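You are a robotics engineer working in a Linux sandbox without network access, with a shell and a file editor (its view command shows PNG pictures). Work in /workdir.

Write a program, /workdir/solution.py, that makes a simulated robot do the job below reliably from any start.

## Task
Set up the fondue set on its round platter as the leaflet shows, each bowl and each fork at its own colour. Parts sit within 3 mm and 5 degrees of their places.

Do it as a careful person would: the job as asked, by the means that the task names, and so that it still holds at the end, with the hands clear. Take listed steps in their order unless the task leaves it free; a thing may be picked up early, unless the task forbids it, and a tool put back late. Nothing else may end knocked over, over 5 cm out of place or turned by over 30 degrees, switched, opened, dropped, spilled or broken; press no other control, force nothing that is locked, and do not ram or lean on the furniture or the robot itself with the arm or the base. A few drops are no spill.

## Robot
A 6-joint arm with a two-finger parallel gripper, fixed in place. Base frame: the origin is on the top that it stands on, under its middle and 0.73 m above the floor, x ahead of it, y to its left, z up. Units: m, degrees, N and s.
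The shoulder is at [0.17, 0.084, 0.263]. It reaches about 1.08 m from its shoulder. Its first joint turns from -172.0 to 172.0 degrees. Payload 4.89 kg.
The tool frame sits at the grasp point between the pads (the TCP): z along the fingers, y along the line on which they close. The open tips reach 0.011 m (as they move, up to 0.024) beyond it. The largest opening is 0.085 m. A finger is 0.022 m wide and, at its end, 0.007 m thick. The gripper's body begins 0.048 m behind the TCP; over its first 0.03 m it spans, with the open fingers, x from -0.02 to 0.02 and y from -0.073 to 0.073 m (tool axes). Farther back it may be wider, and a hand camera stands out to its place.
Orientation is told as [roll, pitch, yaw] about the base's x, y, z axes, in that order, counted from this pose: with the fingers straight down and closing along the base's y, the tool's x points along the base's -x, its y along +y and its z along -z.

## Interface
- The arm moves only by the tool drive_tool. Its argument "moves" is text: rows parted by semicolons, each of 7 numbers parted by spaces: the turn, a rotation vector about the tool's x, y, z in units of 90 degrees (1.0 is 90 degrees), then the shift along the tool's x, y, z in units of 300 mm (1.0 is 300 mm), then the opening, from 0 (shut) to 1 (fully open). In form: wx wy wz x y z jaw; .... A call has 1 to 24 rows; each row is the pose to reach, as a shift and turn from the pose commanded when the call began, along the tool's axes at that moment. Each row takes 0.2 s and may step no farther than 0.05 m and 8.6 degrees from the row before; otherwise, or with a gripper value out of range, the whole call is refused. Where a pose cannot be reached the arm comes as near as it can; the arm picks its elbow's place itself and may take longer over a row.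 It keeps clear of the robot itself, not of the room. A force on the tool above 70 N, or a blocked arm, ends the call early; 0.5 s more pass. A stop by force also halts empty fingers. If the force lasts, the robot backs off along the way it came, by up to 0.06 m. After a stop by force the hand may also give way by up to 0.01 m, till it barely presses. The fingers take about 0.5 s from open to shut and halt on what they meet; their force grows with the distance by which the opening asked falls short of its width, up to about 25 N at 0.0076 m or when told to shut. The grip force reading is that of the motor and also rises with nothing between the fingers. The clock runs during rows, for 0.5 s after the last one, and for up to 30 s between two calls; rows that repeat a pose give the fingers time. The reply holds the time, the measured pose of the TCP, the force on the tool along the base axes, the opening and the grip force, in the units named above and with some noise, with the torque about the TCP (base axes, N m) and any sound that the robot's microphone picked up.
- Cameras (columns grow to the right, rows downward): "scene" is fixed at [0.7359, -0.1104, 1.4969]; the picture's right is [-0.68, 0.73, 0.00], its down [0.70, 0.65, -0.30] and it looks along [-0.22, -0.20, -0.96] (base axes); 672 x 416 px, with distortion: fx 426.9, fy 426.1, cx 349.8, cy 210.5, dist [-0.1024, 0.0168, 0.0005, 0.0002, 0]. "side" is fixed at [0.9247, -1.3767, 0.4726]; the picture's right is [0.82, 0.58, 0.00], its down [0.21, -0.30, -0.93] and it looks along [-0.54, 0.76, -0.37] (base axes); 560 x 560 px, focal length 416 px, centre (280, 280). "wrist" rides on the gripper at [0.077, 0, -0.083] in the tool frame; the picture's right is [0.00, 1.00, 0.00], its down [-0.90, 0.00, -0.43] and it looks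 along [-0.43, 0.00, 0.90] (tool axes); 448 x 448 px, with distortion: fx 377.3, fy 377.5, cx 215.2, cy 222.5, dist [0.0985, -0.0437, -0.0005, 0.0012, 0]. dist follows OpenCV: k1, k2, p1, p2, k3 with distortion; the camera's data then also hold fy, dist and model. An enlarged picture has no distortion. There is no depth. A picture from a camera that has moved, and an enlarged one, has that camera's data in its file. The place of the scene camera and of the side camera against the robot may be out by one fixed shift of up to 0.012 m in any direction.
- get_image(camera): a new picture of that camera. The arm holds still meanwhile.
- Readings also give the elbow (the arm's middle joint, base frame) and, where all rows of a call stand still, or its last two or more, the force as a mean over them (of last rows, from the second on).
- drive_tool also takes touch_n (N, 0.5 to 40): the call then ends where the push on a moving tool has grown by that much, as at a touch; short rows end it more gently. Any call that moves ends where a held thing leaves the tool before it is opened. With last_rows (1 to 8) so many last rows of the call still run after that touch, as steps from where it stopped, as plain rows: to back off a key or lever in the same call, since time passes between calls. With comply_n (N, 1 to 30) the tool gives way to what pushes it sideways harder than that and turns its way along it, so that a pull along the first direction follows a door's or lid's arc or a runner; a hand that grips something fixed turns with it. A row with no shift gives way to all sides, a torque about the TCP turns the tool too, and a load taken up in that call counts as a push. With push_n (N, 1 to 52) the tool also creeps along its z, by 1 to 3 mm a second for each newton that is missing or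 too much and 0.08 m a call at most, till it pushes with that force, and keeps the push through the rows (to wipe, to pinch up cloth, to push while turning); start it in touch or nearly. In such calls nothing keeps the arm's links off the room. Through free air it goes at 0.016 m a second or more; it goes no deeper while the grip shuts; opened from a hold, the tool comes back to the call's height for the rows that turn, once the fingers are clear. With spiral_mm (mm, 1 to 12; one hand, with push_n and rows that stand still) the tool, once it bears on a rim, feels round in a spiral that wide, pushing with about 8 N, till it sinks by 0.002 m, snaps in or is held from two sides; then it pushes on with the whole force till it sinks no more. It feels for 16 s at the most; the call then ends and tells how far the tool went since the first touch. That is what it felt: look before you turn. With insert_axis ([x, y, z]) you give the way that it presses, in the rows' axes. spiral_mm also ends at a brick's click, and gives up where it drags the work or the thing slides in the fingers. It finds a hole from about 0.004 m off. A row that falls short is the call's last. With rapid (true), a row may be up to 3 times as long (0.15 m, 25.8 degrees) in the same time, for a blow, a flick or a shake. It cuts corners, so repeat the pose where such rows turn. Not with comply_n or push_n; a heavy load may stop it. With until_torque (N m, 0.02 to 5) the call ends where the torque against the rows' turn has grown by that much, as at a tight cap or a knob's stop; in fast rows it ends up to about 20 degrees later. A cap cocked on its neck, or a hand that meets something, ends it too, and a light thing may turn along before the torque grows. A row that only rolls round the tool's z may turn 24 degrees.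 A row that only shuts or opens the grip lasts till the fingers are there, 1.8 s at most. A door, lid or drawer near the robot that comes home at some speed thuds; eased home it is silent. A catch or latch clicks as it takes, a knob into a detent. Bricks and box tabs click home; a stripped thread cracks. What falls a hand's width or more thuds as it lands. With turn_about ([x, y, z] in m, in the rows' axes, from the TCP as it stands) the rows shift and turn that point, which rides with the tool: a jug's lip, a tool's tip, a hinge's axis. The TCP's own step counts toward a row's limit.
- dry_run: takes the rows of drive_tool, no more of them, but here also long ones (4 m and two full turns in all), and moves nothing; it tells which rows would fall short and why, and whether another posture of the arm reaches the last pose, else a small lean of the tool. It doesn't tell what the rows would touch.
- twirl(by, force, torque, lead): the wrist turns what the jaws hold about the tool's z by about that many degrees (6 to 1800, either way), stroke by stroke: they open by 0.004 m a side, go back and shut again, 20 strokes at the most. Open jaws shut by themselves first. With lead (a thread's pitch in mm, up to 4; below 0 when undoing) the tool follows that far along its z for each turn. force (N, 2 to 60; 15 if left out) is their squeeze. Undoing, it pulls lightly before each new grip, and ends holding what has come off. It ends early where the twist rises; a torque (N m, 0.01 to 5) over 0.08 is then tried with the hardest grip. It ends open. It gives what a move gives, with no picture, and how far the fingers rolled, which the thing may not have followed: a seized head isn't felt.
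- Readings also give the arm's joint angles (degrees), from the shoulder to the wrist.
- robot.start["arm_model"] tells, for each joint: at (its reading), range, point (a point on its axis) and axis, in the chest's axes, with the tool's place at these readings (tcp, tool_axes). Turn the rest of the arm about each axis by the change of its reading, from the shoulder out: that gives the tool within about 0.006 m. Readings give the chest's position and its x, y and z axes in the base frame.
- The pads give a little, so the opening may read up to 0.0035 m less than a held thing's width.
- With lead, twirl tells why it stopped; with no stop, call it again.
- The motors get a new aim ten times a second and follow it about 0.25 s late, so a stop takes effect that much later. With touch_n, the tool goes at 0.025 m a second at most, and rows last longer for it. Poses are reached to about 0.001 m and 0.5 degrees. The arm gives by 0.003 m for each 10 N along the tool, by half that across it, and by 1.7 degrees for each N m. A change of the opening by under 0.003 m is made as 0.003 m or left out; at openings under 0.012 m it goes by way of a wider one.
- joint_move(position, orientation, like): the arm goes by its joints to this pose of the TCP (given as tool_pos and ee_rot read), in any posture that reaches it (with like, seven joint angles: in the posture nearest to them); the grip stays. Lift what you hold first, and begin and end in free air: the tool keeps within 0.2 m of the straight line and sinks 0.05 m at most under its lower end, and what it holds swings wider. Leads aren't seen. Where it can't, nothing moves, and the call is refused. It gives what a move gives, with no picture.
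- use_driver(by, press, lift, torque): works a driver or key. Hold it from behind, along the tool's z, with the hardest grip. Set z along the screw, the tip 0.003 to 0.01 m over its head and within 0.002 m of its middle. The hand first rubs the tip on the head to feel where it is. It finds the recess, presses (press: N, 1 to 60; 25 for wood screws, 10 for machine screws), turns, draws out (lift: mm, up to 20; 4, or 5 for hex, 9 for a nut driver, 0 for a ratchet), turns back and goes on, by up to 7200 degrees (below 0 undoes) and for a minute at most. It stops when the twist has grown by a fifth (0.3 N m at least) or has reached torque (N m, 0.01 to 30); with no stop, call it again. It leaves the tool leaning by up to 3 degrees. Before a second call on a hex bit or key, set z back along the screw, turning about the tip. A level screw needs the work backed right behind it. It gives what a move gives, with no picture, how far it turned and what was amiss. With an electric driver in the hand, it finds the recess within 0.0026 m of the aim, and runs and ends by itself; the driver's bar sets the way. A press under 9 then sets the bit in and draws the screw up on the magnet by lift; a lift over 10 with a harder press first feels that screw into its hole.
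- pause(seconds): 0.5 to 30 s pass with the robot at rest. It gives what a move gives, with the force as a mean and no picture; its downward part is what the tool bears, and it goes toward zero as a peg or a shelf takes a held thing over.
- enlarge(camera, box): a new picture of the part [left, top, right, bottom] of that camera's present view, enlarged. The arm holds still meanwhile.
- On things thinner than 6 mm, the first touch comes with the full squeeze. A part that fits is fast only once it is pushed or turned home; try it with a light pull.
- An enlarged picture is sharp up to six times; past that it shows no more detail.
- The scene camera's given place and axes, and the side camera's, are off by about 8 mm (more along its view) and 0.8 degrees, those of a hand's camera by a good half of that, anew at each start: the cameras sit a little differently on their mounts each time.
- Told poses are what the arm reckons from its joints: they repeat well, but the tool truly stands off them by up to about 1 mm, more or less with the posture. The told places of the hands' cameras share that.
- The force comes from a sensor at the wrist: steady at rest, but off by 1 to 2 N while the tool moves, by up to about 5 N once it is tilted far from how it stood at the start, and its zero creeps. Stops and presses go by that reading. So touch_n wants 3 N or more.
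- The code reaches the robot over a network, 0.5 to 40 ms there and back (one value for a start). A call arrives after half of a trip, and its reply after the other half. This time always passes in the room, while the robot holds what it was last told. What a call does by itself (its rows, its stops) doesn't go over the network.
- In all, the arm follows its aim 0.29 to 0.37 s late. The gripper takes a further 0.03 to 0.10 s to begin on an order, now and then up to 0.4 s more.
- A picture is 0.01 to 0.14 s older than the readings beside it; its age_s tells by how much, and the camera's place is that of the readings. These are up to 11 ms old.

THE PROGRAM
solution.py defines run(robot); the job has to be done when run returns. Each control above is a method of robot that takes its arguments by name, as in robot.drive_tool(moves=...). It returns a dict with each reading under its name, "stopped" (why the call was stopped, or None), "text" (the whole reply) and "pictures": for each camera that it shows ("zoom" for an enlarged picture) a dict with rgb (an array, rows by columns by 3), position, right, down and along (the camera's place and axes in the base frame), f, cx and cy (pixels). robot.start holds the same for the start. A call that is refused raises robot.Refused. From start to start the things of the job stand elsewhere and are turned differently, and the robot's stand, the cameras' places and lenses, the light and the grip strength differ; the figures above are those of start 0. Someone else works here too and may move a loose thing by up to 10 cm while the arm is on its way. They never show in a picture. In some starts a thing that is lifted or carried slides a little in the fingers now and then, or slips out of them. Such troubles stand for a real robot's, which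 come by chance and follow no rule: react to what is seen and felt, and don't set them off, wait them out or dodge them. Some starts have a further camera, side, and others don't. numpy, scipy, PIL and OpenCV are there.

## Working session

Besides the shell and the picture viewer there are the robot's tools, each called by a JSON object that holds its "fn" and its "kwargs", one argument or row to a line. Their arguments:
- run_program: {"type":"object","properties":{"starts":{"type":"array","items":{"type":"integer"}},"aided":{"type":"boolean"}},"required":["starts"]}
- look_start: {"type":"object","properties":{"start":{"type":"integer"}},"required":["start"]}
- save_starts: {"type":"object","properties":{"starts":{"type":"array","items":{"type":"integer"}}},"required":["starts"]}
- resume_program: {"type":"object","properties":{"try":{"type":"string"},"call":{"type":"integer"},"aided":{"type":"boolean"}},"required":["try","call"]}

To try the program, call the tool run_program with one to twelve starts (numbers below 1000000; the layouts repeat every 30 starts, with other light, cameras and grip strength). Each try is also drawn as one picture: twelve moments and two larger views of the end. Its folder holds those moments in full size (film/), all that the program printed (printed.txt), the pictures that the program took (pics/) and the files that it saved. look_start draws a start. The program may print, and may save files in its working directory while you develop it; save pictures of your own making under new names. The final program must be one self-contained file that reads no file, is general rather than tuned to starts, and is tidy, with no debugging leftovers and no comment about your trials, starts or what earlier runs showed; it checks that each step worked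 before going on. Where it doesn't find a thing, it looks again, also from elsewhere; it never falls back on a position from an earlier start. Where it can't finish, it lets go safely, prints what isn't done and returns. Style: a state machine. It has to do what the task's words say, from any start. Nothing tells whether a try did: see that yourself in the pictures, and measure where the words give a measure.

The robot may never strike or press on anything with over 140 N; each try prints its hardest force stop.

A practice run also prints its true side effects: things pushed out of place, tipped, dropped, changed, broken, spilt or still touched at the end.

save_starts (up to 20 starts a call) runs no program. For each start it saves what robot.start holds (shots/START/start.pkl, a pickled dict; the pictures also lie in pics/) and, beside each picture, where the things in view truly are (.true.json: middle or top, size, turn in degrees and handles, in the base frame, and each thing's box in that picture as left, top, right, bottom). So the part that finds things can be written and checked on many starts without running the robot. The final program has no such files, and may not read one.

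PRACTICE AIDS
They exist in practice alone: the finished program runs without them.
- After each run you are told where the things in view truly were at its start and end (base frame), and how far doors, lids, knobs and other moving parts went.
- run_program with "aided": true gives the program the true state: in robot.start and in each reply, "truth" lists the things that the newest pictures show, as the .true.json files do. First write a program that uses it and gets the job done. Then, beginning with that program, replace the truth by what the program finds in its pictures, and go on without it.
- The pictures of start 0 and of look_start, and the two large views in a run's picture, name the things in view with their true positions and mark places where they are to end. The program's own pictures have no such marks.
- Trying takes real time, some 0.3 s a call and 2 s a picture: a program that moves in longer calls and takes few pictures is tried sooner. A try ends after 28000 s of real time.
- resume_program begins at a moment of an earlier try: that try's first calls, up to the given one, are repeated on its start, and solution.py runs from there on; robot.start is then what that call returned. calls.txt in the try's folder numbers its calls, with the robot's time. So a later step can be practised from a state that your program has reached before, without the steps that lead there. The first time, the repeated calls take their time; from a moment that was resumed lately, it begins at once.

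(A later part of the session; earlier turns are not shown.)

```bash
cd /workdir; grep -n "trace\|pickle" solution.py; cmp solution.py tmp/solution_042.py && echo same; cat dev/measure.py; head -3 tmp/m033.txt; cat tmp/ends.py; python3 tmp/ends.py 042
```

```text
157:    """Balls (x, y, z, radius) that trace the surface of a set of cylinders."""
449:            batch = list(itertools.takewhile(lambda pose: np.trace(back @ pose[:3, :3]) > -0.9, poses[:24]))
same
"""measure.py FILE: lines 'start | platter x y yaw | burner | top | stand x y yaw | pot x y yaw | ring x y yaw | then bowl,fork for red yellow green blue white' in mm (y without sign)"""
import sys,numpy as np
SEAT=dict(red=90,yellow=30,green=330,blue=270,white=210); TUBE=dict(red=60,yellow=0,green=300,blue=240,white=180)
pol=lambda r,a:r*np.array([np.cos(np.radians(a)),np.sin(np.radians(a))]); wrap=lambda a,p:(a+p/2)%p-p/2; F=[]
for line in open(sys.argv[1]):
    f=[np.array(x.split(),float) for x in line.split('|')]; xy=lambda v:v[:2]*[1,-1]; c=xy(f[1]); bowls=[xy(f[7+2*i]) for i in range(5)]; forks=[xy(f[8+2*i]) for i in range(5)]
    yaw=min(f[1][2]+np.linspace(-.5,.5,21),key=lambda y:sum(np.sum((b-c-pol(107.7,y+a))**2) for b,a in zip(bowls,SEAT.values())))
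    d=lambda p,g:np.linalg.norm(p-g)
    fo=[d(p,c+pol(125.7,yaw+a)) for p,a in zip(forks,TUBE.values())]; F+=fo
    print(int(f[0][0]),'burner %.1f top %.1f stand %.1f/%.1f pot %.1f/%.1f ring %.1f/%.1f'%(d(xy(f[2]),c),d(xy(f[3]),c),d(xy(f[4]),c),wrap(f[4][2]-yaw,120),d(xy(f[5])-pol(48,f[5][2]),c),wrap(f[5][2]-yaw+30,360),d(xy(f[6]),c),wrap(f[6][2]-yaw,60)),
      'bowls max %.1f'%max(d(b,c+pol(107.7,yaw+a)) for b,a in zip(bowls,SEAT.values())),'forks',np.round(fo,1))
print('forks mean %.2f sd %.2f max %.1f, over 3: %d of %d'%(np.mean(F),np.std(F),max(F),sum(np.array(F)>3),len(F)))
133|299 477 87|299 477|299 477|299 477 -34|325 438 56|299 477 147|192 471|190 408|249 381|308 351|357 386|413 420|406 483|402 545|348 573|294 603
134|310 490 89|310 490|309 490|310 490 89|335 449 59|310 490 -91|202 489|199 425|257 395|314 364|366 398|422 428|417 491|421 554|363 584|310 616
135|288 479 91|288 479|288 479|288 479 91|311 438 62|288 479 -149|181 480|181 418|233 386|289 353|340 385|394 415|396 477|401 540|343 572|293 605
import sys,glob,cv2,numpy as np
ims=[]
for d in sorted(glob.glob(f'runs/{sys.argv[1]}_*')):
    f=sorted(glob.glob(d+'/film/*.png'))[-1]; im=cv2.imread(f); h,w=im.shape[:2]
    c=cv2.resize(im[int(.22*h):int(.72*h),int(.36*w):int(.67*w)],(400,400),interpolation=cv2.INTER_CUBIC); cv2.putText(c,d[-3:],(5,25),0,.8,(0,255,255),2); ims.append(c)
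while len(ims)%4: ims.append(ims[0]*0)
cv2.imwrite('tmp/ends.png',np.vstack([np.hstack(ims[i:i+4]) for i in range(0,len(ims),4)]))
```

View /workdir/tmp/ends.png

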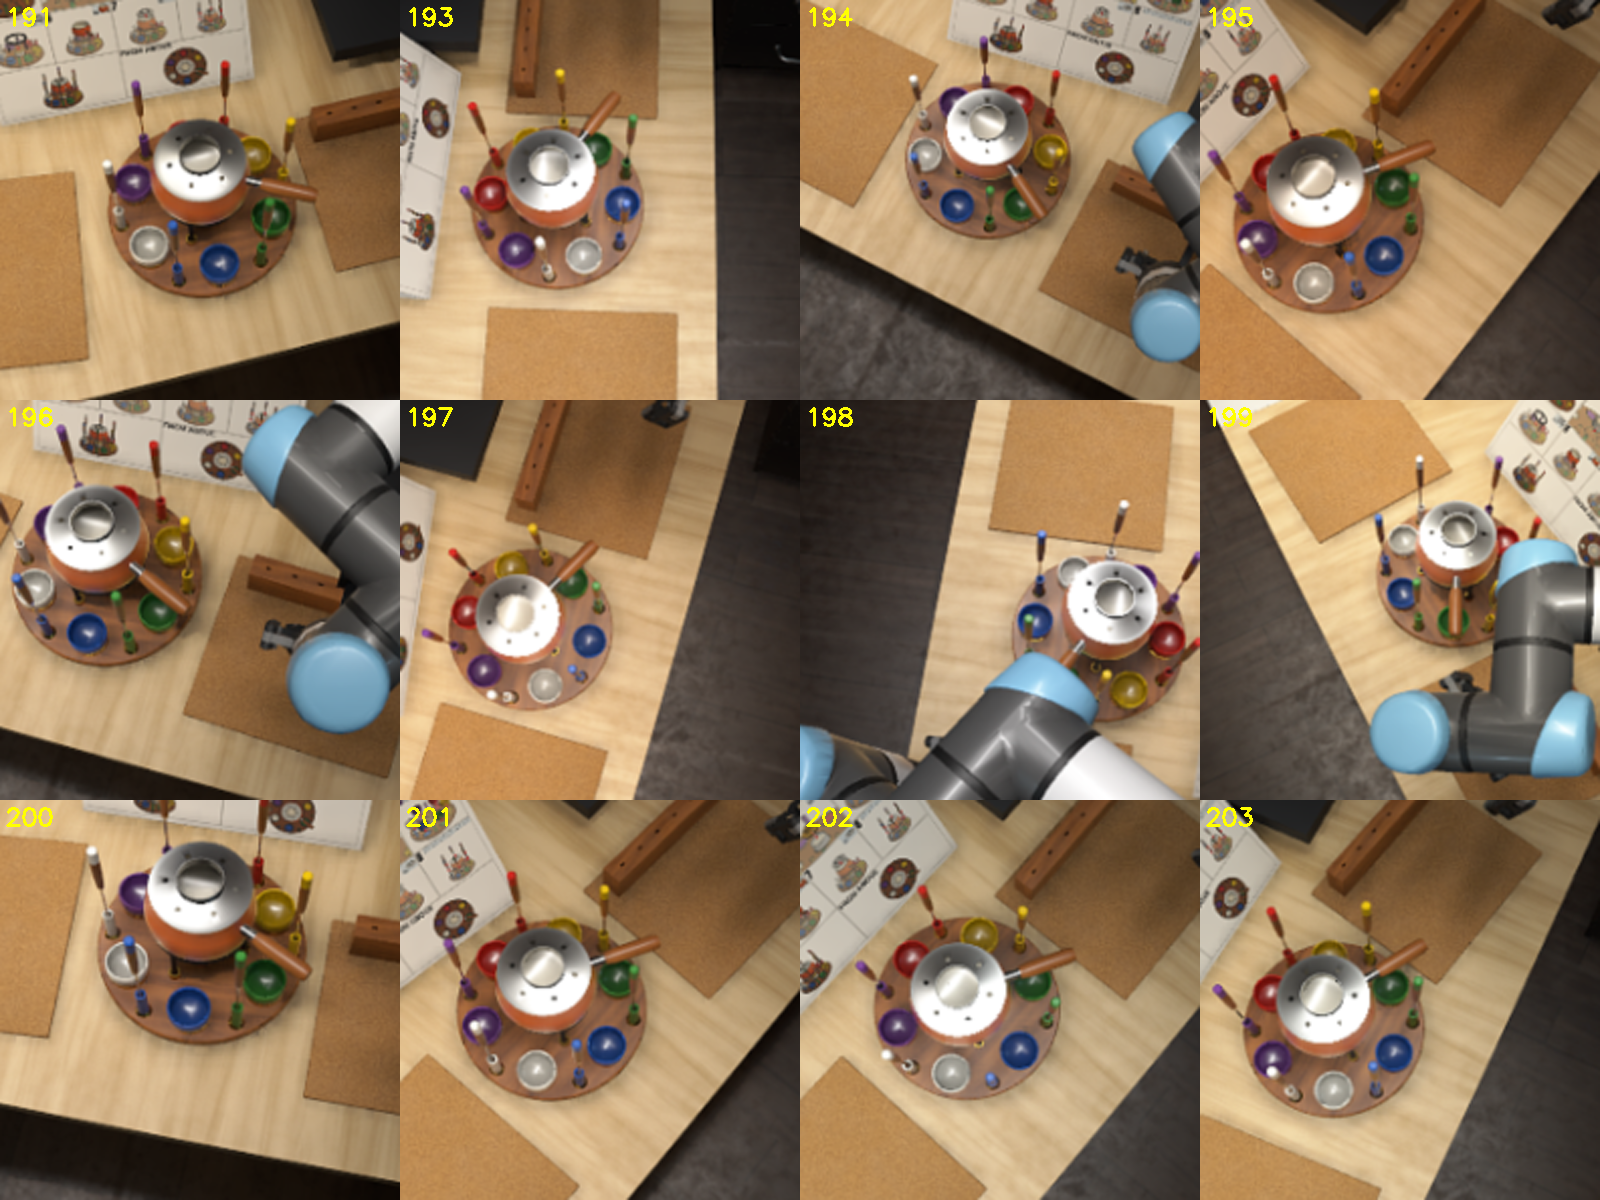

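```bash
cd /workdir && cat > tmp/m042.txt <<'EOF'
191|323 473 90|324 473|324 473|323 473 91|347 431 61|323 473 30|216 473|217 410|270 380|325 347|377 380|433 408|431 473|434 536|377 567|326 599
193|299 477 87|299 477|299 477|299 477 -33|325 438 56|299 477 -153|191 471|190 408|250 382|308 351|358 386|414 420|407 482|407 546|348 572|295 603
194|312 490 89|312 490|312 490|312 490 89|336 448 60|312 489 -92|205 488|205 425|259 395|316 364|368 398|419 428|420 492|423 554|365 584|313 615
195|288 479 91|288 479|288 479|288 479 90|311 438 60|287 479 -149|181 480|175 418|232 386|288 353|340 385|399 414|396 478|400 540|343 572|292 605
196|301 478 95|301 479|301 479|301 479 94|321 436 65|301 479 95|193 488|189 424|239 390|288 353|347 381|407 407|408 471|417 532|362 567|313 604
197|313 435 93|313 436|312 436|313 435 92|335 392 62|312 435 92|205 440|203 377|255 344|305 309|362 339|420 367|421 430|422 493|371 525|320 561
198|290 480 90|291 480|290 480|290 480 90|314 438 60|289 480 -90|182 481|178 417|235 386|292 354|343 386|402 417|398 480|402 543|344 573|293 606
199|298 476 91|298 476|299 476|299 476 91|322 435 61|299 477 151|191 479|190 416|241 384|298 350|350 382|409 410|406 473|412 536|355 568|304 602
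200|247 478 93|247 478|247 478|246 478 -147|268 436 62|246 477 -147|139 485|137 421|187 388|241 352|296 382|355 409|355 473|361 534|306 568|256 603
201|296 480 90|296 481|296 480|296 481 -150|320 440 59|296 481 91|189 481|189 418|242 387|298 355|350 387|403 418|405 480|408 543|351 574|294 607
202|291 472 89|291 472|291 471|291 472 -31|314 431 59|290 472 89|183 470|180 407|239 377|295 346|346 379|403 410|399 474|401 536|343 566|286 598
203|321 468 89|321 469|320 469|321 468 -152|346 428 59|321 468 89|213 467|216 403|268 375|326 342|377 376|434 408|429 470|431 533|372 563|320 594
EOF
python3 dev/measure.py tmp/m042.txt; cat dev/measure.py; cmp solution.py tmp/solution_042.py && echo same; wc solution.py
```

```text
191 burner 1.0 top 1.0 stand 0.0/1.1 pot 0.7/1.1 ring 0.0/0.1 bowls max 0.8 forks [2.7 1.8 2.6 2.3 3.2]
193 burner 0.0 top 0.0 stand 0.0/-0.2 pot 1.2/-1.2 ring 0.0/-0.2 bowls max 0.8 forks [3.5 2.8 3.2 2.5 2.3]
194 burner 0.0 top 0.0 stand 0.0/0.0 pot 0.4/1.0 ring 1.0/-1.0 bowls max 1.1 forks [0.8 1.8 3.1 3.3 3.3]
195 burner 0.0 top 0.0 stand 0.0/-0.8 pot 1.2/-0.8 ring 1.0/0.2 bowls max 1.0 forks [3.4 1.7 3.1 2.4 2.4]
196 burner 1.0 top 1.0 stand 1.0/-0.7 pot 1.5/0.3 ring 1.0/0.3 bowls max 1.8 forks [1.6 2.8 2.6 2.4 1.9]
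197 burner 1.0 top 1.4 stand 0.0/-0.7 pot 0.8/-0.7 ring 1.0/-0.7 bowls max 0.7 forks [1.7 2.1 1.2 2.7 1.2]
198 burner 1.0 top 0.0 stand 0.0/-0.3 pot 0.4/-0.3 ring 1.0/-0.3 bowls max 1.2 forks [2.9 2.7 3.5 2.9 2.4]
199 burner 0.0 top 1.0 stand 1.0/-0.5 pot 1.2/-0.5 ring 1.4/-0.5 bowls max 0.9 forks [2.5 3.3 3.8 3.5 2.7]
200 burner 0.0 top 0.0 stand 1.0/-0.2 pot 1.6/-1.2 ring 1.4/-0.2 bowls max 1.2 forks [2.3 1.2 2.9 1.8 1.9]
201 burner 1.0 top 0.0 stand 1.0/-0.2 pot 1.4/-1.2 ring 1.0/0.8 bowls max 1.3 forks [2.1 2.4 2.  3.  2.7]
202 burner 0.0 top 1.0 stand 0.0/0.0 pot 1.7/0.0 ring 1.0/0.0 bowls max 0.8 forks [3.3 1.8 2.3 2.4 2.8]
203 burner 1.0 top 1.4 stand 0.0/-1.0 pot 1.2/0.0 ring 0.0/0.0 bowls max 1.5 forks [2.8 2.8 3.2 2.3 1.2]
forks mean 2.50 sd 0.67 max 3.8, over 3: 15 of 60
"""measure.py FILE: lines 'start | platter x y yaw | burner | top | stand x y yaw | pot x y yaw | ring x y yaw | then bowl,fork for red yellow green blue white' in mm (y without sign)"""
import sys,numpy as np
SEAT=dict(red=90,yellow=30,green=330,blue=270,white=210); TUBE=dict(red=60,yellow=0,green=300,blue=240,white=180)
pol=lambda r,a:r*np.array([np.cos(np.radians(a)),np.sin(np.radians(a))]); wrap=lambda a,p:(a+p/2)%p-p/2; F=[]
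for line in open(sys.argv[1]):
    f=[np.array(x.split(),float) for x in line.split('|')]; xy=lambda v:v[:2]*[1,-1]; c=xy(f[1]); bowls=[xy(f[7+2*i]) for i in range(5)]; forks=[xy(f[8+2*i]) for i in range(5)]
    yaw=min(f[1][2]+np.linspace(-.5,.5,21),key=lambda y:sum(np.sum((b-c-pol(107.7,y+a))**2) for b,a in zip(bowls,SEAT.values())))
    d=lambda p,g:np.linalg.norm(p-g)
    fo=[d(p,c+pol(125.7,yaw+a)) for p,a in zip(forks,TUBE.values())]; F+=fo
    print(int(f[0][0]),'burner %.1f top %.1f stand %.1f/%.1f pot %.1f/%.1f ring %.1f/%.1f'%(d(xy(f[2]),c),d(xy(f[3]),c),d(xy(f[4]),c),wrap(f[4][2]-yaw,120),d(xy(f[5])-pol(48,f[5][2]),c),wrap(f[5][2]-yaw+30,360),d(xy(f[6]),c),wrap(f[6][2]-yaw,60)),
      'bowls max %.1f'%max(d(b,c+pol(107.7,yaw+a)) for b,a in zip(bowls,SEAT.values())),'forks',np.round(fo,1))
print('forks mean %.2f sd %.2f max %.1f, over 3: %d of %d'%(np.mean(F),np.std(F),max(F),sum(np.array(F)>3),len(F)))
same
 1994 11619 99669 solution.py
```

```bash
cd /workdir; ls src; ls
```

```text
a_geometry.py
b_parts.py
c_arm.py
d_grasp.py
e_shapes.py
f_vision.py
g_scene.py
h_task.py
__pycache__
dev
pics
runs
shots
solution.py
src
start0
tmp
trace.txt
```

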